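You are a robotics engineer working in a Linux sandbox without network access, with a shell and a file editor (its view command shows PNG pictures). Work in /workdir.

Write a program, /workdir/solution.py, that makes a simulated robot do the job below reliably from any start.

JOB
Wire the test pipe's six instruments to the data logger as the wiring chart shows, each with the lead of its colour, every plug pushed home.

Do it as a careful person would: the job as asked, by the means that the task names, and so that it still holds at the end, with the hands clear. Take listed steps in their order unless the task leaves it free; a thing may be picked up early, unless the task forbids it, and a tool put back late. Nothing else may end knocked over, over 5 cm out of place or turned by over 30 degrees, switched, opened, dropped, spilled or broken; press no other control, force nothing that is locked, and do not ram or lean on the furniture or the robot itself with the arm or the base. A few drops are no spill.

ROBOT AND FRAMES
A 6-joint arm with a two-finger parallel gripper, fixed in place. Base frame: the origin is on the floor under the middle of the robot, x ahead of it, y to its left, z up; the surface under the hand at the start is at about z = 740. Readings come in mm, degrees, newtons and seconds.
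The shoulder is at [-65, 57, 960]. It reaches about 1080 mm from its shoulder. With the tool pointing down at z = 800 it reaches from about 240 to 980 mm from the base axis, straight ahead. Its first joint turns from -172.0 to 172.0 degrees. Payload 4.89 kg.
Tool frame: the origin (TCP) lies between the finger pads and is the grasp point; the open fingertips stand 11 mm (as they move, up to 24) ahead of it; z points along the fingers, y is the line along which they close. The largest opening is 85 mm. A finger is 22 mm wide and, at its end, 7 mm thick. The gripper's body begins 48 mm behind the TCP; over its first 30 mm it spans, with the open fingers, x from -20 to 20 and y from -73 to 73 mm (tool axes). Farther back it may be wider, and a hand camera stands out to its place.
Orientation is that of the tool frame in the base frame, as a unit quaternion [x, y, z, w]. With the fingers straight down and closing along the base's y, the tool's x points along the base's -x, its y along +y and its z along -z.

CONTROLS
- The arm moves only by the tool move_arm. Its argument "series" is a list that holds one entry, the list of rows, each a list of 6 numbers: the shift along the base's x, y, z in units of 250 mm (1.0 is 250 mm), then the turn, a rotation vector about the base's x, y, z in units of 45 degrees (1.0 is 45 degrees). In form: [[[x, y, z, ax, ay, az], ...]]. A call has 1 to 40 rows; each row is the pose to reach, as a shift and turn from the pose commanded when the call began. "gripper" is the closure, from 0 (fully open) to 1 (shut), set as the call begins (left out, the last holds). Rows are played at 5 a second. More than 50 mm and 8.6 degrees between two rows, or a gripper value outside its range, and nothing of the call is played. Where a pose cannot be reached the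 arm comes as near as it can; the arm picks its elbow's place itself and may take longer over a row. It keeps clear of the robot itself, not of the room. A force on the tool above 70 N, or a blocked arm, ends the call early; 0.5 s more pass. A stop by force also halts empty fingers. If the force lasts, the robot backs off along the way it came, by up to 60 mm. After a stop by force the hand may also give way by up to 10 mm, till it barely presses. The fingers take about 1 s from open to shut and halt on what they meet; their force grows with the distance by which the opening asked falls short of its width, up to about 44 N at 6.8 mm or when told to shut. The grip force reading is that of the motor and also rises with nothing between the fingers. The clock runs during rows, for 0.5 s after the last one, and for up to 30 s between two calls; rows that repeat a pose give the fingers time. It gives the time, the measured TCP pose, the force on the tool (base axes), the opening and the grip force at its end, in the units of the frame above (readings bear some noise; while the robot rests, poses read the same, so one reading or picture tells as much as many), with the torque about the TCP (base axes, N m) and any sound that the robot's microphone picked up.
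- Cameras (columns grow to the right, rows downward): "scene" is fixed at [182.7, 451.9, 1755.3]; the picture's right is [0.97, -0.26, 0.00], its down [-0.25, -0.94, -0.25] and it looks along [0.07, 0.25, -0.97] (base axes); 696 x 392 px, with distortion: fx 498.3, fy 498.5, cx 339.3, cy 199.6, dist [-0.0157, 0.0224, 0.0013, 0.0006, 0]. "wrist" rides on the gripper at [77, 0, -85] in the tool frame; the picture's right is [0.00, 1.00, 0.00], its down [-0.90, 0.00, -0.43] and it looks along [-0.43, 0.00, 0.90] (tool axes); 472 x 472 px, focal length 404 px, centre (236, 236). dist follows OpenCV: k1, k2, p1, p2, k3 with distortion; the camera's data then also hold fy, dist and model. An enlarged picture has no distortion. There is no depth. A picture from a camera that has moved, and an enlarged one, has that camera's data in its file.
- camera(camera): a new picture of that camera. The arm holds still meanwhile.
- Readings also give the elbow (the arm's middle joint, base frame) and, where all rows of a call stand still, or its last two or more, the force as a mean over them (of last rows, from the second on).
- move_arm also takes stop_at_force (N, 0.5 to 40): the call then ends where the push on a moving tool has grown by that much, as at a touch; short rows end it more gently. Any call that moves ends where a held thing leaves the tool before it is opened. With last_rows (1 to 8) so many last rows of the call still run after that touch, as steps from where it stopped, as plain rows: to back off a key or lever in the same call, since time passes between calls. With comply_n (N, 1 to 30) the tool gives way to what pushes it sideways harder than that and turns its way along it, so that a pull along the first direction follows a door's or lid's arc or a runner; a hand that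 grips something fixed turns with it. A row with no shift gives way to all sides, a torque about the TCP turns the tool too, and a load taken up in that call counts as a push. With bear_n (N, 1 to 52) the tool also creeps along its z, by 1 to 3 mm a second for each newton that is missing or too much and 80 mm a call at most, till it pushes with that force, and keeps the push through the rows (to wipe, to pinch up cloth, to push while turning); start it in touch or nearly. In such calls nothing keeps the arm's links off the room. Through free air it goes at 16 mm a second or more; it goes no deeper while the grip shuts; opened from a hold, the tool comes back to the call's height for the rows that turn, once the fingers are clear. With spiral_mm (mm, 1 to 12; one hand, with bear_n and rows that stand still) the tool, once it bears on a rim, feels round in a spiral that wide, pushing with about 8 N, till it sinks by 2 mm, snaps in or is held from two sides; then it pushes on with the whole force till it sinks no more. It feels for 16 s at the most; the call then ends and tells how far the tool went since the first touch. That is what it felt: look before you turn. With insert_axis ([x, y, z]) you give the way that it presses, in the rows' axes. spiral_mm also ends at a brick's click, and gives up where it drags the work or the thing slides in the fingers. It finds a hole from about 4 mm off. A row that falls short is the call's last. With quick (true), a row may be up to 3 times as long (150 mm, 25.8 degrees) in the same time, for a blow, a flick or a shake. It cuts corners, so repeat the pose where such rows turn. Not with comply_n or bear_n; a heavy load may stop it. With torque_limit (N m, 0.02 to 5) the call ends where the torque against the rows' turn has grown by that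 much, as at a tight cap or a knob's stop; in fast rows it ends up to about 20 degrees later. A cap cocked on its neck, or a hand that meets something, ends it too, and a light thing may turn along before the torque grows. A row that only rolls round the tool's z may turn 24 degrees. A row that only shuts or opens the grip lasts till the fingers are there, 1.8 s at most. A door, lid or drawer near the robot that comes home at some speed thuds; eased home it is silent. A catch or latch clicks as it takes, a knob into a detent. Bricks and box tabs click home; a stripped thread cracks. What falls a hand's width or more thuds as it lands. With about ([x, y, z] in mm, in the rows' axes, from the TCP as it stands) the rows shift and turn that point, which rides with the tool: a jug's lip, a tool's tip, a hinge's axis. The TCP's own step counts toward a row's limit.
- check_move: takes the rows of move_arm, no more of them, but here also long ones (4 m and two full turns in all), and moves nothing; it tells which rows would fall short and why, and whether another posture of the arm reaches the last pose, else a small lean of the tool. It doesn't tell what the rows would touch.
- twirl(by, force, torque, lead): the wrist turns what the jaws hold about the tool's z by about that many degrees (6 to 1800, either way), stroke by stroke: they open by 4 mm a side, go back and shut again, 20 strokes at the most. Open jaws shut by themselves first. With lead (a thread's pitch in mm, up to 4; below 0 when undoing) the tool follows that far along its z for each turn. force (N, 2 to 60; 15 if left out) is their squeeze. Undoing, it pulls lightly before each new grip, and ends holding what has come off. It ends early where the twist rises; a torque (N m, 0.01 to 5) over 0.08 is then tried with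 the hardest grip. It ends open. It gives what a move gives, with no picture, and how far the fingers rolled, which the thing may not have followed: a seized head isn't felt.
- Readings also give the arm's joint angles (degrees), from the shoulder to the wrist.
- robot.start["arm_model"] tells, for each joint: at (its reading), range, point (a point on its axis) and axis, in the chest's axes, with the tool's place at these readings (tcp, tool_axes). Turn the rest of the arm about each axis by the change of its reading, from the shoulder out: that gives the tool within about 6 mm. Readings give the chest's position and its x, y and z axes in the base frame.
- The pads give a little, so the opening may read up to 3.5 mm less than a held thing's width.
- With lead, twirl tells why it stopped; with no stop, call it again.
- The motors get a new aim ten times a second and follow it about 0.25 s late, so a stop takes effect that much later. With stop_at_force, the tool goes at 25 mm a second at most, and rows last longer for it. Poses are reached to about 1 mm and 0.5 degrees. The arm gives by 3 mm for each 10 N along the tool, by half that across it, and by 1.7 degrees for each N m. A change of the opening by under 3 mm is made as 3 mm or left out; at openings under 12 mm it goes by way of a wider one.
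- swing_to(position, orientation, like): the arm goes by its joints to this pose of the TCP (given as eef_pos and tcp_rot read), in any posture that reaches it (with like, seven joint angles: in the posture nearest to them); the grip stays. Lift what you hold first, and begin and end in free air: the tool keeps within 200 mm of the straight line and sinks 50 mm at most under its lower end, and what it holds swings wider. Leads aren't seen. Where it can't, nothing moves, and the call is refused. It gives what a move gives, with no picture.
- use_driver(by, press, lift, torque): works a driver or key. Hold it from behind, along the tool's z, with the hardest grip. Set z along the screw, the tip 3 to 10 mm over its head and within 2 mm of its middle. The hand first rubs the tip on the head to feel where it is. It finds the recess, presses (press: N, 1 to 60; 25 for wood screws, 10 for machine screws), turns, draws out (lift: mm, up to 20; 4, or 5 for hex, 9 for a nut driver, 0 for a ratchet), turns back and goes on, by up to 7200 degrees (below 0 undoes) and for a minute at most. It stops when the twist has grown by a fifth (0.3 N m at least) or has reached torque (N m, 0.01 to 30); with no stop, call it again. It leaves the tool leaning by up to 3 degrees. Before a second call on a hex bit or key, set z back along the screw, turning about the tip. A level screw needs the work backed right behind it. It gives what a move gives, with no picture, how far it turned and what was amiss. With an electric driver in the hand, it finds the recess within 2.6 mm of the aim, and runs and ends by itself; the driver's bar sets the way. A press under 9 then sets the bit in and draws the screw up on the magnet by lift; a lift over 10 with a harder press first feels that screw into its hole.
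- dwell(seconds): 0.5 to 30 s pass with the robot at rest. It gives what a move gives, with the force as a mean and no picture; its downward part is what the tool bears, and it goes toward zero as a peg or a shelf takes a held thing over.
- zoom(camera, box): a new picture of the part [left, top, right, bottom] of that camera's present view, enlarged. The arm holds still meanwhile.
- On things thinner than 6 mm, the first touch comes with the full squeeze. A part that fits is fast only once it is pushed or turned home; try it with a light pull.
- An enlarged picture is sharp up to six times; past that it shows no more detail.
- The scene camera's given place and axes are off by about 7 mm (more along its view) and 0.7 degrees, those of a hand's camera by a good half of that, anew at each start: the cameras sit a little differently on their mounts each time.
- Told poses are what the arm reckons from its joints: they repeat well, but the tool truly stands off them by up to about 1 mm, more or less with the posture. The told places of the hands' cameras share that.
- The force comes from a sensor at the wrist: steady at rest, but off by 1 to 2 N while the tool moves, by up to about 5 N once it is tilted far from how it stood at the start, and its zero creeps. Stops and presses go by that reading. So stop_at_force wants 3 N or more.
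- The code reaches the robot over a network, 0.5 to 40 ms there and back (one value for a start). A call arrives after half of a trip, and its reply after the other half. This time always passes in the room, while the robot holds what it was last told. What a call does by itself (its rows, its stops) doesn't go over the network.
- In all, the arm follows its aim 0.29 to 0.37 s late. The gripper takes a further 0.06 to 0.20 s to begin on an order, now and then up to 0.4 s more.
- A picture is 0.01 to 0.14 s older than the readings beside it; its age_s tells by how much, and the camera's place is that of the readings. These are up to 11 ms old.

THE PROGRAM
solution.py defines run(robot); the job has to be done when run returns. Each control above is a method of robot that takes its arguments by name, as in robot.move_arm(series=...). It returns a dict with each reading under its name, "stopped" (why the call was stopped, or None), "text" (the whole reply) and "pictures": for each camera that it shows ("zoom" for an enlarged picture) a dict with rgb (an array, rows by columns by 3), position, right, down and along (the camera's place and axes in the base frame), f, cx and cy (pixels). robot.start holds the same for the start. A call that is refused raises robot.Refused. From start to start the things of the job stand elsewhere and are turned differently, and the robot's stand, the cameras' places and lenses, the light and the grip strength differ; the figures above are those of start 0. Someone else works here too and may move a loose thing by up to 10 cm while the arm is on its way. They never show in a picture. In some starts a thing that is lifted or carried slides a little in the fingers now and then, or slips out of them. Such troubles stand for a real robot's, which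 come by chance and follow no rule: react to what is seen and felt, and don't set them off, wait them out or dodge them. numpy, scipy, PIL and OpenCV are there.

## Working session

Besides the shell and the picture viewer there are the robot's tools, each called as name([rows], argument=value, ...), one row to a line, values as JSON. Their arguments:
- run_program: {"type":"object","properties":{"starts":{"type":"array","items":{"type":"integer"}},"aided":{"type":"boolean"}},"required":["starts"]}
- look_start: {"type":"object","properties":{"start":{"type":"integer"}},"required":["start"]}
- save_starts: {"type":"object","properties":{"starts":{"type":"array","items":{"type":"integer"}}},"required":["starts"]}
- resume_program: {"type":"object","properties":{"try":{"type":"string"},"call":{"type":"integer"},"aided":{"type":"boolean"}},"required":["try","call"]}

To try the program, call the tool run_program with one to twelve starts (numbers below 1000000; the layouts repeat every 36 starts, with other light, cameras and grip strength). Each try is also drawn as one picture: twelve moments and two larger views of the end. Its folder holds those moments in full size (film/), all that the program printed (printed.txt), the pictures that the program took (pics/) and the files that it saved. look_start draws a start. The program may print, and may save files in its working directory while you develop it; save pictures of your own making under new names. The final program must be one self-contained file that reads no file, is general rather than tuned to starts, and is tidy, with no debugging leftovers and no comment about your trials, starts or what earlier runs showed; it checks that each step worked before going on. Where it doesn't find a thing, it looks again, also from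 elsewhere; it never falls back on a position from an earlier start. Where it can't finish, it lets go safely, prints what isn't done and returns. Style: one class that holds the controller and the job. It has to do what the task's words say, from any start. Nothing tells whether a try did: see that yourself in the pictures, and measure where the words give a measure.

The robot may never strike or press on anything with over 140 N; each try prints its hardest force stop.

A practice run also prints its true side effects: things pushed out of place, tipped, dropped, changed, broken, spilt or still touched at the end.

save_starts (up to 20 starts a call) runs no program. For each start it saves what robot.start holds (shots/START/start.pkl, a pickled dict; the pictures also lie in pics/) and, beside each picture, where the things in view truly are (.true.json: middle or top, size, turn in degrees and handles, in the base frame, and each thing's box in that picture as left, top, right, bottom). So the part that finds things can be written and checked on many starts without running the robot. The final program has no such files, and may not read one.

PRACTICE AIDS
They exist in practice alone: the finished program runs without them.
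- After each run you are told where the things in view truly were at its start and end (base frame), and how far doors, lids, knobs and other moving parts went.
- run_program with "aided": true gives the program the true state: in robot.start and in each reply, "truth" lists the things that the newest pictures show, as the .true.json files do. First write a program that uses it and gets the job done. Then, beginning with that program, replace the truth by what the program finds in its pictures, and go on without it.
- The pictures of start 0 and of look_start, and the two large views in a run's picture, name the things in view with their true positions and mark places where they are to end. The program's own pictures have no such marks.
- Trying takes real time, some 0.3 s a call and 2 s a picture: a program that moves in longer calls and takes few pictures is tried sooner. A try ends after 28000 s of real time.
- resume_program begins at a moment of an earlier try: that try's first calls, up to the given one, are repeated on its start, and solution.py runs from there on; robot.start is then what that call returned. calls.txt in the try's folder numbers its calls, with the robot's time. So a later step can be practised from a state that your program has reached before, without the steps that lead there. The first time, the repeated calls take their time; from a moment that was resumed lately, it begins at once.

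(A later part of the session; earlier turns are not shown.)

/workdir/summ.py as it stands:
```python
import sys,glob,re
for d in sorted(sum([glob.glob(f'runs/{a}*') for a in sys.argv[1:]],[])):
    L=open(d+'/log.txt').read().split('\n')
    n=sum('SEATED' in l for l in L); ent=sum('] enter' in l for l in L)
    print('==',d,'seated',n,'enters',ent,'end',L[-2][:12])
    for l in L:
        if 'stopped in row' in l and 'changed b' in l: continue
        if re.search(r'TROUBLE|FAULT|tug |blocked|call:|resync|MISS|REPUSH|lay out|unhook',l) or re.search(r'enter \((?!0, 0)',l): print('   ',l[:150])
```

View /workdir/tmp/a.png

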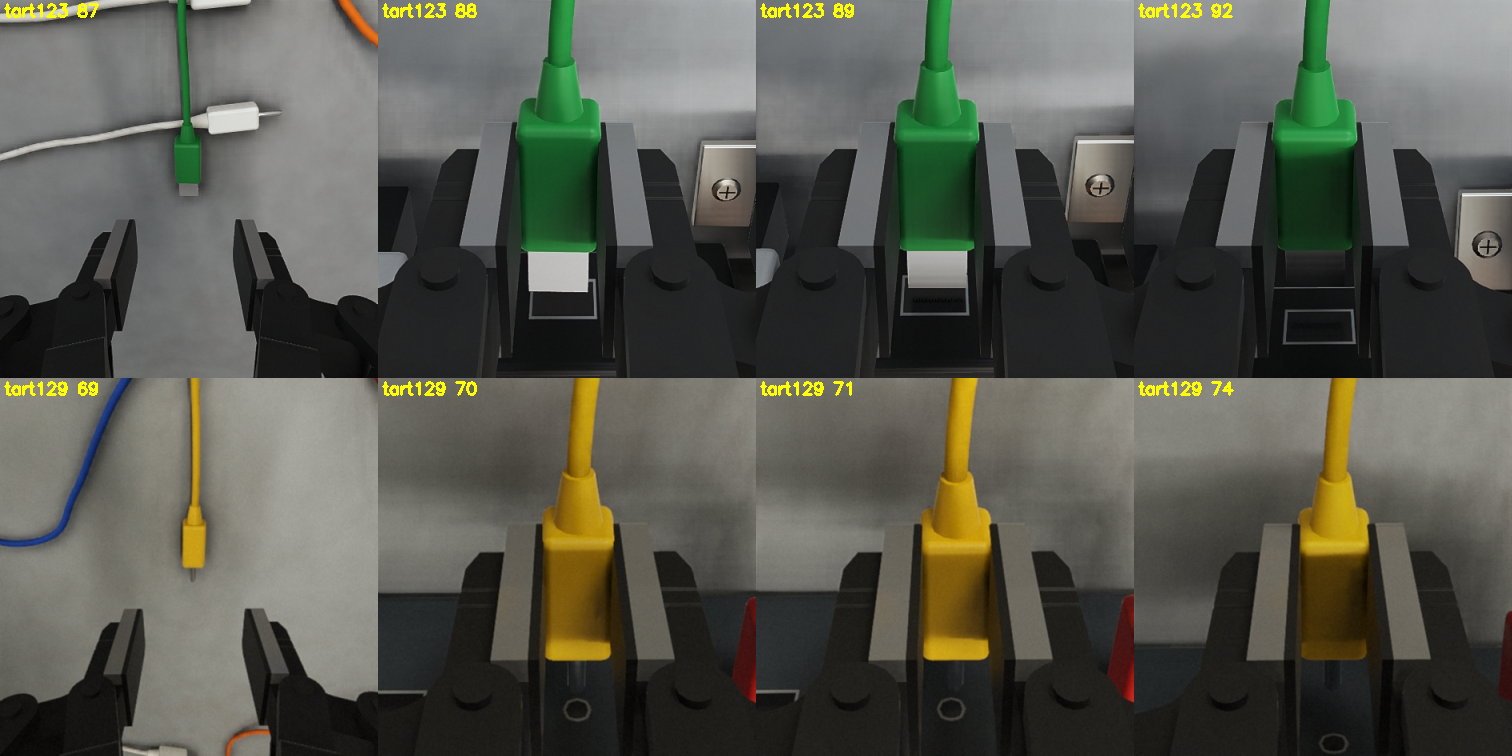

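run_program(starts=[122,132,133,134,135,136,137,138,139,140,141,142])

```text
start 122: the program ran to its end; ended at 1056 s after 663 calls; force stops 0; side effects: none; picture: runs/037_start122/film.png
truly, at the start (base frame, mm): red lead middle [25.0, 856.0, 743.0]; red plug middle [107.0, 931.0, 746.0], turned -64.0 degrees; red plug middle [134.0, 873.0, 746.0], turned -64.0 degrees; yellow lead middle [190.0, 656.0, 743.0]; yellow plug middle [275.0, 731.0, 746.0], turned -65.0 degrees; yellow plug middle [302.0, 673.0, 746.0], turned -65.0 degrees; blue lead middle [85.0, 697.0, 743.0]; blue plug middle [173.0, 767.0, 746.0], turned -68.0 degrees; blue plug middle [197.0, 708.0, 746.0], turned -68.0 degrees; green lead middle [494.0, 392.0, 743.0]; green plug middle [591.0, 450.0, 746.0], turned -76.0 degrees; green plug middle [607.0, 388.0, 746.0], turned -76.0 degrees; orange lead middle [305.0, 519.0, 743.0]; orange plug middle [380.0, 601.0, 746.0], turned -59.0 degrees; orange plug middle [413.0, 546.0, 746.0], turned -59.0 degrees; white lead middle [371.0, 419.0, 743.0]
truly, at the end (base frame, mm): red lead middle [189.0, 774.0, 763.0]; red plug middle [191.0, 913.0, 789.0], turned -45.0 degrees; red plug middle [322.0, 761.0, 776.0], turned -45.0 degrees; yellow lead middle [221.0, 737.0, 763.0]; yellow plug middle [235.0, 872.0, 789.0], turned -45.0 degrees; yellow plug middle [352.0, 734.0, 776.0], turned -45.0 degrees; blue lead middle [273.0, 689.0, 765.0]; blue plug middle [277.0, 829.0, 789.0], turned -45.0 degrees; blue plug middle [408.0, 677.0, 776.0], turned -45.0 degrees; green lead middle [391.0, 571.0, 762.0]; green plug middle [380.0, 705.0, 776.0], turned -45.0 degrees; green plug middle [532.0, 575.0, 788.0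], turned -45.0 degrees; orange lead middle [440.0, 518.0, 761.0]; orange plug middle [435.0, 647.0, 776.0], turned -45.0 degrees; orange plug middle [573.0, 531.0, 788.0], turned -45.0 degrees; white lead middle [476.0, 485.0, 765.0]
setback: the green plug sits badly in the fingers
all six instruments are wired

start 132: the program ran to its end; ended at 987 s after 626 calls; force stops 0; side effects: none; picture: runs/037_start132/film.png
truly, at the start (base frame, mm): red lead middle [11.0, 757.0, 743.0]; red plug middle [88.0, 838.0, 746.0], turned -60.0 degrees; red plug middle [119.0, 783.0, 746.0], turned -60.0 degrees; yellow lead middle [222.0, 660.0, 743.0]; yellow plug middle [293.0, 749.0, 746.0], turned -55.0 degrees; yellow plug middle [330.0, 696.0, 746.0], turned -55.0 degrees; blue lead middle [95.0, 707.0, 743.0]; blue plug middle [181.0, 780.0, 746.0], turned -66.0 degrees; blue plug middle [207.0, 721.0, 746.0], turned -66.0 degrees; green lead middle [424.0, 281.0, 743.0]; green plug middle [441.0, 393.0, 746.0], turned -25.0 degrees; green plug middle [499.0, 365.0, 746.0], turned -25.0 degrees; orange lead middle [313.0, 533.0, 743.0]; orange plug middle [376.0, 624.0, 746.0], turned -51.0 degrees; orange plug middle [416.0, 574.0, 746.0], turned -51.0 degrees; white lead middle [429.0, 484.0, 743.0]
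truly, at the end (base frame, mm): red lead middle [188.0, 774.0, 763.0]; red plug middle [191.0, 913.0, 789.0], turned -45.0 degrees; red plug middle [322.0, 761.0, 776.0], turned -45.0 degrees; yellow lead middle [222.0, 737.0, 763.0]; yellow plug middle [235.0, 872.0, 789.0], turned -45.0 degrees; yellow plug middle [352.0, 734.0, 776.0], turned -45.0 degrees; blue lead middle [273.0, 688.0, 766.0]; blue plug middle [277.0, 829.0, 789.0], turned -45.0 degrees; blue plug middle [408.0, 677.0, 776.0], turned -45.0 degrees; green lead middle [392.0, 571.0, 762.0]; green plug middle [380.0, 705.0, 776.0], turned -45.0 degrees; green plug middle [532.0, 575.0, 789.0], turned -45.0 degrees; orange lead middle [440.0, 518.0, 764.0]; orange plug middle [435.0, 648.0, 776.0], turned -45.0 degrees; orange plug middle [573.0, 531.0, 789.0], turned -45.0 degrees; white lead middle [476.0, 486.0, 763.0]
all six instruments are wired

start 133: the program ran to its end; ended at 1009 s after 656 calls; force stops 0; side effects: none; picture: runs/037_start133/film.png
truly, at the start (base frame, mm): red lead middle [596.0, 555.0, 743.0]; red plug middle [698.0, 598.0, 746.0], turned -84.0 degrees; red plug middle [705.0, 534.0, 746.0], turned -84.0 degrees; yellow lead middle [517.0, 299.0, 743.0]; yellow plug middle [624.0, 336.0, 746.0], turned -87.0 degrees; yellow plug middle [627.0, 272.0, 746.0], turned -87.0 degrees; blue lead middle [549.0, 408.0, 743.0]; blue plug middle [655.0, 445.0, 746.0], turned -88.0 degrees; blue plug middle [658.0, 381.0, 746.0], turned -88.0 degrees; green lead middle [605.0, -100.0, 743.0]; green plug middle [680.0, -16.0, 746.0], turned -58.0 degrees; green plug middle [714.0, -70.0, 746.0], turned -58.0 degrees; orange lead middle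 [500.0, 183.0, 743.0]; orange plug middle [603.0, 230.0, 746.0], turned -79.0 degrees; orange plug middle [605.0, 171.0, 746.0], turned -79.0 degrees; white lead middle [469.0, 65.0, 762.0]
truly, at the end (base frame, mm): red lead middle [631.0, 464.0, 762.0]; red plug middle [731.0, 560.0, 789.0], turned -90.0 degrees; red plug middle [716.0, 360.0, 776.0], turned -90.0 degrees; yellow lead middle [627.0, 414.0, 763.0]; yellow plug middle [733.0, 500.0, 789.0], turned -90.0 degrees; yellow plug middle [718.0, 320.0, 776.0], turned -90.0 degrees; blue lead middle [631.0, 344.0, 762.0]; blue plug middle [732.0, 440.0, 789.0], turned -90.0 degrees; blue plug middle [717.0, 240.0, 775.0], turned -90.0 degrees; green lead middle [631.0, 176.0, 763.0]; green plug middle [717.0, 280.0, 776.0], turned -90.0 degrees; green plug middle [732.0, 80.0, 789.0], turned -90.0 degrees; orange lead middle [628.0, 106.0, 763.0]; orange plug middle [716.0, 200.0, 776.0], turned -90.0 degrees; orange plug middle [731.0, 20.0, 789.0], turned -90.0 degrees; white lead middle [631.0, 55.0, 763.0]
setback: the fingers met something on the way down
setback: the white cord is not where it was seen
setback: the fingers met something on the way down
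all six instruments are wired

start 134: the program ran to its end; ended at 1162 s after 740 calls; force stops 0; side effects: none; picture: runs/037_start134/film.png
truly, at the start (base frame, mm): red lead middle [53.0, 688.0, 743.0]; red plug middle [127.0, 772.0, 746.0], turned -58.0 degrees; red plug middle [161.0, 717.0, 746.0], turned -58.0 degrees; yellow lead middle [217.0, 575.0, 744.0]; yellow plug middle [315.0, 634.0, 747.0], turned -74.0 degrees; yellow plug middle [330.0, 572.0, 746.0], turned -76.0 degrees; blue lead middle [203.0, 617.0, 744.0]; blue plug middle [226.0, 719.0, 746.0], turned -36.0 degrees; blue plug middle [291.0, 699.0, 746.0], turned -33.0 degrees; green lead middle [486.0, 336.0, 743.0]; green plug middle [570.0, 412.0, 746.0], turned -59.0 degrees; green plug middle [597.0, 355.0, 746.0], turned -66.0 degrees; orange lead middle [372.0, 460.0, 743.0]; orange plug middle [406.0, 565.0, 746.0], turned -35.0 degrees; orange plug middle [459.0, 529.0, 746.0], turned -35.0 degrees; white lead middle [381.0, 360.0, 743.0]
truly, at the end (base frame, mm): red lead middle [224.0, 739.0, 762.0]; red plug middle [227.0, 877.0, 789.0], turned -45.0 degrees; red plug middle [357.0, 725.0, 775.0], turned -45.0 degrees; yellow lead middle [257.0, 701.0, 762.0]; yellow plug middle [271.0, 836.0, 789.0], turned -45.0 degrees; yellow plug middle [387.0, 699.0, 775.0], turned -45.0 degrees; blue lead middle [308.0, 655.0, 763.0]; blue plug middle [313.0, 794.0, 789.0], turned -45.0 degrees; blue plug middle [444.0, 642.0, 776.0], turned -45.0 degrees; green lead middle [427.0, 537.0, 760.0]; green plug middle [415.0, 670.0, 776.0], turned -45.0 degrees; green plug middle [567.0, 539.0, 789.0], turned -45.0 degrees; orange lead middle [475.0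, 483.0, 762.0]; orange plug middle [471.0, 612.0, 775.0], turned -45.0 degrees; orange plug middle [609.0, 496.0, 789.0], turned -45.0 degrees; white lead middle [516.0, 449.0, 763.0]
setback: the blue plug does not go into port 4
all six instruments are wired

start 135: the program ran to its end; ended at 2018 s after 1355 calls; force stops 0; side effects: none; picture: runs/037_start135/film.png
truly, at the start (base frame, mm): red lead middle [425.0, 526.0, 743.0]; red plug middle [536.0, 518.0, 746.0], turned -111.0 degrees; red plug middle [513.0, 458.0, 746.0], turned -111.0 degrees; yellow lead middle [492.0, 223.0, 744.0]; yellow plug middle [605.0, 224.0, 746.0], turned -106.0 degrees; yellow plug middle [587.0, 162.0, 746.0], turned -107.0 degrees; blue lead middle [466.0, 293.0, 744.0]; blue plug middle [570.0, 341.0, 746.0], turned -78.0 degrees; blue plug middle [574.0, 282.0, 746.0], turned -79.0 degrees; green lead middle [570.0, -103.0, 744.0]; green plug middle [684.0, -98.0, 747.0], turned -105.0 degrees; green plug middle [667.0, -160.0, 746.0], turned -105.0 degrees; orange lead middle [581.0, 234.0, 744.0]; orange plug middle [687.0, 263.0, 746.0], turned -92.0 degrees; orange plug middle [687.0, 199.0, 746.0], turned -92.0 degrees; white lead middle [566.0, -58.0, 744.0]
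truly, at the end (base frame, mm): red lead middle [630.0, 414.0, 762.0]; red plug middle [731.0, 510.0, 789.0], turned -89.0 degrees; red plug middle [716.0, 310.0, 776.0], turned -90.0 degrees; yellow lead middle [629.0, 374.0, 765.0]; yellow plug middle [733.0, 450.0, 789.0], turned -90.0 degrees; yellow plug middle [717.0, 270.0, 776.0], turned -90.0 degrees; blue lead middle [683.0, 259.0, 778.0]; blue plug middle [733.0, 390.0, 789.0], turned -90.0 degrees; blue plug middle [717.0, 190.0, 776.0], turned 90.0 degrees; green lead middle [631.0, 126.0, 762.0]; green plug middle [718.0, 230.0, 776.0], turned -90.0 degrees; green plug middle [732.0, 30.0, 789.0], turned -90.0 degrees; orange lead middle [658.0, 103.0, 782.0]; orange plug middle [715.0, 151.0, 776.0], turned -94.0 degrees; orange plug middle [730.0, -29.0, 789.0], turned -94.0 degrees; white lead middle [631.0, 6.0, 762.0]
setback: the orange plug can't be lifted across the blue lead
setback: the orange plug can't be lifted across the blue lead
setback: the orange plug did not arrive (it fell short)
setback: the blue cord can't be taken near its middle
setback: the blue plug lies on its side
setback: the blue plug lies on its side
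setback: reference meter has lost its plug
setback: the blue plug is not held squarely
setback: inlet temperature has lost its plug
all six instruments are wired

start 136: the program ran to its end; ended at 1086 s after 676 calls; force stops 0; side effects: none; picture: runs/037_start136/film.png
truly, at the start (base frame, mm): red lead middle [164.0, 800.0, 743.0]; red plug middle [235.0, 885.0, 746.0], turned -57.0 degrees; red plug middle [270.0, 832.0, 746.0], turned -57.0 degrees; yellow lead middle [367.0, 577.0, 743.0]; yellow plug middle [377.0, 690.0, 746.0], turned -22.0 degrees; yellow plug middle [437.0, 666.0, 746.0], turned -22.0 degrees; blue lead middle [220.0, 666.0, 743.0]; blue plug middle [290.0, 754.0, 746.0], turned -55.0 degrees; blue plug middle [327.0, 701.0, 746.0], turned -55.0 degrees; green lead middle [609.0, 332.0, 743.0]; green plug middle [659.0, 433.0, 746.0], turned -43.0 degrees; green plug middle [706.0, 389.0, 746.0], turned -43.0 degrees; orange lead middle [405.0, 451.0, 743.0]; orange plug middle [426.0, 560.0, 746.0], turned -28.0 degrees; orange plug middle [483.0, 530.0, 746.0], turned -28.0 degrees; white lead middle [477.0, 367.0, 743.0]
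truly, at the end (base frame, mm): red lead middle [294.0, 739.0, 763.0]; red plug middle [297.0, 877.0, 790.0], turned -45.0 degrees; red plug middle [428.0, 725.0, 776.0], turned -45.0 degrees; yellow lead middle [327.0, 702.0, 762.0]; yellow plug middle [341.0, 836.0, 789.0], turned -45.0 degrees; yellow plug middle [458.0, 699.0, 776.0], turned -45.0 degrees; blue lead middle [379.0, 654.0, 764.0]; blue plug middle [384.0, 794.0, 789.0], turned -45.0 degrees; blue plug middle [514.0, 642.0, 776.0], turned -45.0 degrees; green lead middle [497.0, 535.0, 766.0]; green plug middle [486.0, 670.0, 776.0], turned -45.0 degrees; green plug middle [638.0, 539.0, 789.0], turned -45.0 degrees; orange lead middle [546.0, 483.0, 762.0]; orange plug middle [541.0, 612.0, 776.0], turned -45.0 degrees; orange plug middle [679.0, 496.0, 789.0], turned -45.0 degrees; white lead middle [582.0, 450.0, 765.0]
setback: the white plug does not go into outlet temperature
all six instruments are wired

start 137: the program ran to its end; ended at 1067 s after 662 calls; force stops 0; side effects: none; picture: runs/037_start137/film.png
truly, at the start (base frame, mm): red lead middle [34.0, 715.0, 743.0]; red plug middle [55.0, 824.0, 746.0], turned -28.0 degrees; red plug middle [112.0, 794.0, 746.0], turned -28.0 degrees; yellow lead middle [231.0, 633.0, 745.0]; yellow plug middle [276.0, 736.0, 746.0], turned -44.0 degrees; yellow plug middle [323.0, 692.0, 746.0], turned -44.0 degrees; blue lead middle [161.0, 645.0, 743.0]; blue plug middle [147.0, 757.0, 746.0], turned -10.0 degrees; blue plug middle [210.0, 746.0, 746.0], turned -10.0 degrees; green lead middle [448.0, 351.0, 743.0]; green plug middle [535.0, 423.0, 746.0], turned -67.0 degrees; green plug middle [560.0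, 364.0, 746.0], turned -67.0 degrees; orange lead middle [248.0, 527.0, 743.0]; orange plug middle [271.0, 635.0, 746.0], turned -29.0 degrees; orange plug middle [327.0, 604.0, 746.0], turned -29.0 degrees; white lead middle [431.0, 458.0, 743.0]
truly, at the end (base frame, mm): red lead middle [189.0, 773.0, 767.0]; red plug middle [191.0, 913.0, 789.0], turned -45.0 degrees; red plug middle [322.0, 761.0, 776.0], turned -45.0 degrees; yellow lead middle [225.0, 734.0, 762.0]; yellow plug middle [235.0, 872.0, 789.0], turned -45.0 degrees; yellow plug middle [352.0, 734.0, 776.0], turned -45.0 degrees; blue lead middle [273.0, 689.0, 763.0]; blue plug middle [277.0, 829.0, 789.0], turned -45.0 degrees; blue plug middle [408.0, 677.0, 776.0], turned -45.0 degrees; green lead middle [391.0, 571.0, 766.0]; green plug middle [380.0, 705.0, 776.0], turned -45.0 degrees; green plug middle [532.0, 574.0, 789.0], turned -45.0 degrees; orange lead middle [440.0, 519.0, 762.0]; orange plug middle [435.0, 647.0, 776.0], turned -45.0 degrees; orange plug middle [573.0, 531.0, 789.0], turned -45.0 degrees; white lead middle [474.0, 489.0, 764.0]
all six instruments are wired

start 138: the program ran to its end; ended at 1031 s after 639 calls; force stops 0; side effects: none; picture: runs/037_start138/film.png
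truly, at the start (base frame, mm): red lead middle [111.0, 741.0, 744.0]; red plug middle [121.0, 847.0, 746.0], turned -20.0 degrees; red plug middle [180.0, 832.0, 746.0], turned -26.0 degrees; yellow lead middle [278.0, 646.0, 743.0]; yellow plug middle [360.0, 724.0, 746.0], turned -63.0 degrees; yellow plug middle [389.0, 666.0, 746.0], turned -63.0 degrees; blue lead middle [172.0, 695.0, 743.0]; blue plug middle [249.0, 777.0, 746.0], turned -59.0 degrees; blue plug middle [281.0, 721.0, 746.0], turned -60.0 degrees; green lead middle [614.0, 332.0, 743.0]; green plug middle [622.0, 444.0, 746.0], turned -21.0 degrees; green plug middle [682.0, 422.0, 746.0], turned -21.0 degrees; orange lead middle [367.0, 477.0, 744.0]; orange plug middle [408.0, 581.0, 746.0], turned -35.0 degrees; orange plug middle [454.0, 543.0, 747.0], turned -36.0 degrees; white lead middle [395.0, 451.0, 744.0]
truly, at the end (base frame, mm): red lead middle [259.0, 774.0, 764.0]; red plug middle [262.0, 912.0, 790.0], turned -45.0 degrees; red plug middle [393.0, 761.0, 776.0], turned -45.0 degrees; yellow lead middle [292.0, 736.0, 764.0]; yellow plug middle [306.0, 872.0, 789.0], turned -45.0 degrees; yellow plug middle [423.0, 734.0, 776.0], turned -45.0 degrees; blue lead middle [344.0, 689.0, 763.0]; blue plug middle [348.0, 829.0, 789.0], turned -45.0 degrees; blue plug middle [479.0, 677.0, 776.0], turned -45.0 degrees; green lead middle [463.0, 571.0, 762.0]; green plug middle [451.0, 705.0, 776.0], turned -45.0 degrees; green plug middle [603.0, 574.0, 789.0], turned -45.0 degrees; orange lead middle [511.0, 517.0, 766.0]; orange plug middle [506.0, 647.0, 776.0], turned -45.0 degrees; orange plug middle [644.0, 531.0, 789.0], turned -45.0 degrees; white lead middle [549.0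, 487.0, 768.0]
all six instruments are wired

start 139: the program ran to its end; ended at 1289 s after 815 calls; force stops 0; side effects: none; picture: runs/037_start139/film.png
truly, at the start (base frame, mm): red lead middle [585.0, 696.0, 743.0]; red plug middle [696.0, 697.0, 746.0], turned -106.0 degrees; red plug middle [678.0, 635.0, 746.0], turned -106.0 degrees; yellow lead middle [568.0, 434.0, 743.0]; yellow plug middle [680.0, 420.0, 746.0], turned -114.0 degrees; yellow plug middle [655.0, 361.0, 746.0], turned -114.0 degrees; blue lead middle [461.0, 447.0, 743.0]; blue plug middle [563.0, 496.0, 746.0], turned -81.0 degrees; blue plug middle [572.0, 433.0, 747.0], turned -81.0 degrees; green lead middle [577.0, 22.0, 743.0]; green plug middle [689.0, 31.0, 746.0], turned -102.0 degrees; green plug middle [676.0, -32.0, 746.0], turned -102.0 degrees; orange lead middle [545.0, 247.0, 743.0]; orange plug middle [641.0, 304.0, 746.0], turned -76.0 degrees; orange plug middle [656.0, 241.0, 746.0], turned -76.0 degrees; white lead middle [575.0, 104.0, 743.0]
truly, at the end (base frame, mm): red lead middle [631.0, 514.0, 763.0]; red plug middle [731.0, 610.0, 789.0], turned -90.0 degrees; red plug middle [716.0, 410.0, 776.0], turned -90.0 degrees; yellow lead middle [683.0, 410.0, 780.0]; yellow plug middle [718.0, 370.0, 776.0], turned -90.0 degrees; yellow plug middle [733.0, 549.0, 789.0], turned -88.0 degrees; blue lead middle [631.0, 390.0, 762.0]; blue plug middle [732.0, 490.0, 789.0], turned -90.0 degrees; blue plug middle [717.0, 290.0, 776.0], turned -90.0 degrees; green lead middle [631.0, 225.0, 760.0]; green plug middle [717.0, 330.0, 776.0], turned -90.0 degrees; green plug middle [732.0, 130.0, 789.0], turned -90.0 degrees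; orange lead middle [670.0, 208.0, 775.0]; orange plug middle [715.0, 253.0, 776.0], turned -99.0 degrees; orange plug middle [731.0, 70.0, 789.0], turned -91.0 degrees; white lead middle [631.0, 106.0, 762.0]
setback: the yellow cord is not where it was seen
setback: the yellow cord is not where it was seen
setback: the yellow plug can't be lifted across the blue lead
setback: the yellow plug can't be lifted across the blue lead
setback: the fingers met something on the way down
setback: the yellow plug is not held squarely
all six instruments are wired

start 140: the program ran to its end; ended at 1013 s after 627 calls; force stops 0; side effects: none; picture: runs/037_start140/film.png
truly, at the start (base frame, mm): red lead middle [95.0, 732.0, 743.0]; red plug middle [118.0, 841.0, 746.0], turned -28.0 degrees; red plug middle [174.0, 810.0, 746.0], turned -28.0 degrees; yellow lead middle [308.0, 609.0, 743.0]; yellow plug middle [371.0, 703.0, 746.0], turned -51.0 degrees; yellow plug middle [412.0, 653.0, 746.0], turned -51.0 degrees; blue lead middle [230.0, 728.0, 743.0]; blue plug middle [300.0, 816.0, 746.0], turned -55.0 degrees; blue plug middle [336.0, 764.0, 746.0], turned -55.0 degrees; green lead middle [449.0, 299.0, 743.0]; green plug middle [523.0, 383.0, 746.0], turned -58.0 degrees; green plug middle [557.0, 329.0, 746.0], turned -58.0 degrees; orange lead middle [366.0, 518.0, 743.0]; orange plug middle [443.0, 599.0, 746.0], turned -60.0 degrees; orange plug middle [474.0, 543.0, 746.0], turned -60.0 degrees; white lead middle [443.0, 446.0, 743.0]
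truly, at the end (base frame, mm): red lead middle [259.0, 772.0, 767.0]; red plug middle [262.0, 913.0, 789.0], turned -45.0 degrees; red plug middle [393.0, 761.0, 776.0], turned -45.0 degrees; yellow lead middle [292.0, 737.0, 762.0]; yellow plug middle [306.0, 872.0, 789.0], turned -45.0 degrees; yellow plug middle [423.0, 734.0, 776.0], turned -45.0 degrees; blue lead middle [344.0, 689.0, 764.0]; blue plug middle [348.0, 829.0, 789.0], turned -45.0 degrees; blue plug middle [479.0, 677.0, 776.0], turned -45.0 degrees; green lead middle [460.0, 578.0, 761.0]; green plug middle [451.0, 705.0, 776.0], turned -45.0 degrees; green plug middle [603.0, 575.0, 789.0], turned -45.0 degrees; orange lead middle [511.0, 518.0, 763.0]; orange plug middle [506.0, 648.0, 776.0], turned -45.0 degrees; orange plug middle [644.0, 531.0, 789.0], turned -45.0 degrees; white lead middle [548.0, 486.0, 763.0]
all six instruments are wired

start 141: the program ran to its end; ended at 998 s after 615 calls; force stops 0; side effects: none; picture: runs/037_start141/film.png
truly, at the start (base frame, mm): red lead middle [558.0, 490.0, 744.0]; red plug middle [633.0, 571.0, 746.0], turned -57.0 degrees; red plug middle [667.0, 518.0, 746.0], turned -61.0 degrees; yellow lead middle [550.0, 262.0, 743.0]; yellow plug middle [662.0, 282.0, 746.0], turned -96.0 degrees; yellow plug middle [655.0, 218.0, 746.0], turned -96.0 degrees; blue lead middle [597.0, 415.0, 743.0]; blue plug middle [709.0, 421.0, 746.0], turned -101.0 degrees; blue plug middle [695.0, 359.0, 746.0], turned -105.0 degrees; green lead middle [503.0, -113.0, 743.0]; green plug middle [610.0, -76.0, 746.0], turned -88.0 degrees; green plug middle [612.0, -140.0, 746.0], turned -88.0 degrees; orange lead middle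 [570.0, 165.0, 743.0]; orange plug middle [681.0, 165.0, 746.0], turned -107.0 degrees; orange plug middle [663.0, 104.0, 746.0], turned -107.0 degrees; white lead middle [529.0, -19.0, 743.0]
truly, at the end (base frame, mm): red lead middle [629.0, 413.0, 767.0]; red plug middle [731.0, 510.0, 789.0], turned -90.0 degrees; red plug middle [716.0, 310.0, 776.0], turned -90.0 degrees; yellow lead middle [628.0, 364.0, 762.0]; yellow plug middle [733.0, 450.0, 789.0], turned -90.0 degrees; yellow plug middle [718.0, 270.0, 776.0], turned -90.0 degrees; blue lead middle [631.0, 294.0, 763.0]; blue plug middle [733.0, 390.0, 789.0], turned -90.0 degrees; blue plug middle [717.0, 190.0, 776.0], turned -90.0 degrees; green lead middle [630.0, 127.0, 766.0]; green plug middle [718.0, 230.0, 776.0], turned -90.0 degrees; green plug middle [733.0, 30.0, 789.0], turned -90.0 degrees; orange lead middle [628.0, 55.0, 762.0]; orange plug middle [716.0, 150.0, 776.0], turned -90.0 degrees; orange plug middle [731.0, -30.0, 789.0], turned -90.0 degrees; white lead middle [630.0, 7.0, 765.0]
all six instruments are wired

start 142: the program ran to its end; ended at 1035 s after 646 calls; force stops 0; side effects: none; picture: runs/037_start142/film.png
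truly, at the start (base frame, mm): red lead middle [567.0, 382.0, 743.0]; red plug middle [641.0, 467.0, 746.0], turned -58.0 degrees; red plug middle [672.0, 410.0, 746.0], turned -56.0 degrees; yellow lead middle [560.0, 107.0, 743.0]; yellow plug middle [637.0, 185.0, 746.0], turned -56.0 degrees; yellow plug middle [673.0, 132.0, 746.0], turned -56.0 degrees; blue lead middle [498.0, 300.0, 743.0]; blue plug middle [617.0, 287.0, 746.0], turned -110.0 degrees; blue plug middle [581.0, 243.0, 746.0], turned -101.0 degrees; green lead middle [575.0, -257.0, 743.0]; green plug middle [680.0, -216.0, 746.0], turned -85.0 degrees; green plug middle [686.0, -280.0, 746.0], turned -85.0 degrees; orange lead middle [523.0, 19.0, 743.0]; orange plug middle [618.0, 83.0, 746.0], turned -71.0 degrees; orange plug middle [630.0, 25.0, 746.0], turned -69.0 degrees; white lead middle [550.0, 12.0, 747.0]
truly, at the end (base frame, mm): red lead middle [629.0, 313.0, 767.0]; red plug middle [731.0, 410.0, 789.0], turned -90.0 degrees; red plug middle [716.0, 210.0, 776.0], turned -90.0 degrees; yellow lead middle [628.0, 268.0, 762.0]; yellow plug middle [733.0, 350.0, 789.0], turned -90.0 degrees; yellow plug middle [718.0, 170.0, 776.0], turned -90.0 degrees; blue lead middle [630.0, 194.0, 764.0]; blue plug middle [733.0, 290.0, 789.0], turned -90.0 degrees; blue plug middle [718.0, 90.0, 776.0], turned -90.0 degrees; green lead middle [632.0, 31.0, 763.0]; green plug middle [717.0, 130.0, 776.0], turned -90.0 degrees; green plug middle [733.0, -70.0, 789.0], turned -90.0 degrees; orange lead middle [628.0, -45.0, 762.0]; orange plug middle [716.0, 50.0, 776.0], turned -90.0 degrees; orange plug middle [731.0, -130.0, 789.0], turned -90.0 degrees; white lead middle [650.0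, -92.0, 775.0]
all six instruments are wired
```

```bash
cd /workdir && python summ.py 037_ | head -150
```

```text
== runs/037_start122 seated 12 enters 14 end [1056 v138] 
    [604 v74] TROUBLE (held) the green plug sits badly in the fingers
    [615 v75] TROUBLE the green plug sits badly in the fingers
== runs/037_start132 seated 12 enters 12 end [987 v129] E
== runs/037_start133 seated 12 enters 12 end [1009 v137] 
    [58 v13] TROUBLE the fingers met something on the way down
    [268 v37] TROUBLE the white cord is not where it was seen
    [293 v41] TROUBLE the fingers met something on the way down
== runs/037_start134 seated 12 enters 16 end [1162 v153] 
    [51 v14] unhook yellow blue [-145. -259.    2.] 32 168 123 34 0.0
    [610 v80] blocked inf
    [943 v119] TROUBLE (held) the blue plug does not go into port 4
    [954 v120] TROUBLE the blue plug does not go into port 4
== runs/037_start135 seated 14 enters 14 end [2018 v303] 
    [57 v14] unhook green white [ 297. -231.    2.] 23 183 138 35 0.0
    [178 v29] unhook orange yellow [ -55. -273.    2.] 44 66 81 -28 0.45
    [218 v36] unhook yellow blue [ -42. -305.    2.] 32 178 193 37 0.0
    [333 v51] unhook orange blue [  95. -405.    2.] 16 140 95 48 inf
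    [333 v51] TROUBLE the orange plug can't be lifted across the blue lead
    [354 v56] unhook orange blue [  95. -406.    2.] 16 141 96 48 inf
    [354 v56] TROUBLE the orange plug can't be lifted across the blue lead
    [732 v103] blocked inf
    [1063 v142] blocked inf
    [1116 v148]   resync [-157.9  -40.1  -47.4] ["out of reach, approached as far as the arm can: row 4 (row 4: the arm would meet the robot's body; short
    [1118 v148] TROUBLE (held) the orange plug did not arrive (it fell short)
    [1119 v148]   resync [-98.3 -42.3 -47.2] ["out of reach, approached as far as the arm can: row 2 (row 2: the arm would meet the robot's body; short by
    [1121 v148]   resync [34.2  0.5 -0.3] ["out of reach, approached as far as the arm can: row 1 (row 1: the arm would meet the robot's body; short by 4.
    [1125 v149] TROUBLE the orange plug did not arrive (it fell short)
    [1127 v149]   resync [  0.3   0.  -70. ] ["out of reach, approached as far as the arm can: row 1 (row 1: the arm would meet the robot's body; short by
    [1199 v159] TROUBLE the blue cord can't be taken near its middle
    [1219 v164] blocked inf
    [1219 v164] tug blue 1.9 33 [ 188. -119.    2.] 40 -40 [-0. 48.  0.]
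    [1259 v171] blocked inf
    [1259 v171] tug blue 1.81 9 [ 101. -147.    8.] -63 -60 [ 85. -56.   0.]
    [1302 v178] blocked inf
    [1302 v178] tug blue 0.92 9 [ 112. -154.    5.] -65 -60 [ 83. -59.   0.]
    [1334 v183] tug blue 2.61 38 [205. -81.   2.] 80 60 [-31. -37.   0.]
    [1376 v190] blocked inf
    [1376 v190] tug blue 5.37 34 [197. -94.   2.] 52 40 [-48.  -2.   0.]
    [1480 v204] TROUBLE the blue plug lies on its side
    [1504 v209] lay out blue -76 (125, 280) -186 76 1.19
    [1522 v211]   call: None pop [ 0.2  0.7 -1.3]
    [1546 v216] TROUBLE the blue plug lies on its side
    [1561 v219] TROUBLE reference meter has lost its plug
    [1569 v222] REPUSH port 3
    [1615 v231] tug blue 1.92 25 [  45. -164.    2.] -70 0 [-96. -36.   0.]
    [1665 v238] TROUBLE (held) the blue plug is not held squarely
    [1680 v239] TROUBLE the blue plug is not held squarely
    [1754 v251] lay out blue 65 (120, 300) 40 65 0.4
    [1776 v253]   call: None pop [ 0.   0.9 -2.1]
    [1791 v258] blocked inf
    [1817 v261] TROUBLE inlet temperature has lost its plug
    [1862 v275] blocked 1.252315821647644
    [1862 v275] tug yellow 1.75 27 [-169. -186.    2.] 80 0 [ 71. -13.   0.]
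== runs/037_start136 seated 12 enters 16 end [1086 v140] 
    [866 v106] TROUBLE (held) the white plug does not go into outlet temperature
    [876 v107] TROUBLE the white plug does not go into outlet temperature
== runs/037_start137 seated 12 enters 12 end [1067 v141] 
    [797 v101] blocked inf
    [838 v107] blocked inf
== runs/037_start138 seated 12 enters 12 end [1031 v136] 
    [49 v14] unhook orange white [ 107. -295.    2.] -33 170 170 -38 0.0
== runs/037_start139 seated 12 enters 14 end [1289 v172] 
    [253 v33] TROUBLE the yellow cord is not where it was seen
    [271 v37] TROUBLE the yellow cord is not where it was seen
    [332 v46] unhook yellow blue [-117. -429.    5.] 34 167 167 10 inf
    [332 v46] TROUBLE the yellow plug can't be lifted across the blue lead
    [353 v51] unhook yellow blue [-118. -429.    5.] 34 168 168 10 inf
    [353 v51] TROUBLE the yellow plug can't be lifted across the blue lead
    [859 v112] blocked inf
    [859 v112] tug yellow 5.35 8 [ -49. -326.    8.] -7 40 [ 26. -40.   0.]
    [868 v113] TROUBLE the fingers met something on the way down
    [979 v126]   call: stopped in row 1: the held thing left the tool; th None [ 0.5 -0.9 -0.1]
    [989 v127] enter (0, 2) 4.1 [-0.   2.1] [ 0.8 -6.7  2.1]
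    [1021 v133] blocked 1.535532695055008
    [1072 v139] TROUBLE (held) the yellow plug is not held squarely
    [1084 v140] TROUBLE the yellow plug is not held squarely
    [1098 v143] tug yellow 0.81 9 [ 135. -199.    6.] 13 60 [-69.  21.   0.]
    [1173 v152] enter (0, 2) 3.8 [-0.5  2.1] [ 2.  -6.5  1.4]
== runs/037_start140 seated 12 enters 13 end [1013 v132] 
    [425 v55] blocked inf
    [848 v105] enter (0, 2) 5.4 [-0.3  3.3] [-1.2 -8.2  3.7]
== runs/037_start141 seated 12 enters 12 end [998 v129] E
== runs/037_start142 seated 12 enters 12 end [1035 v135] 
    [579 v73] blocked inf
```

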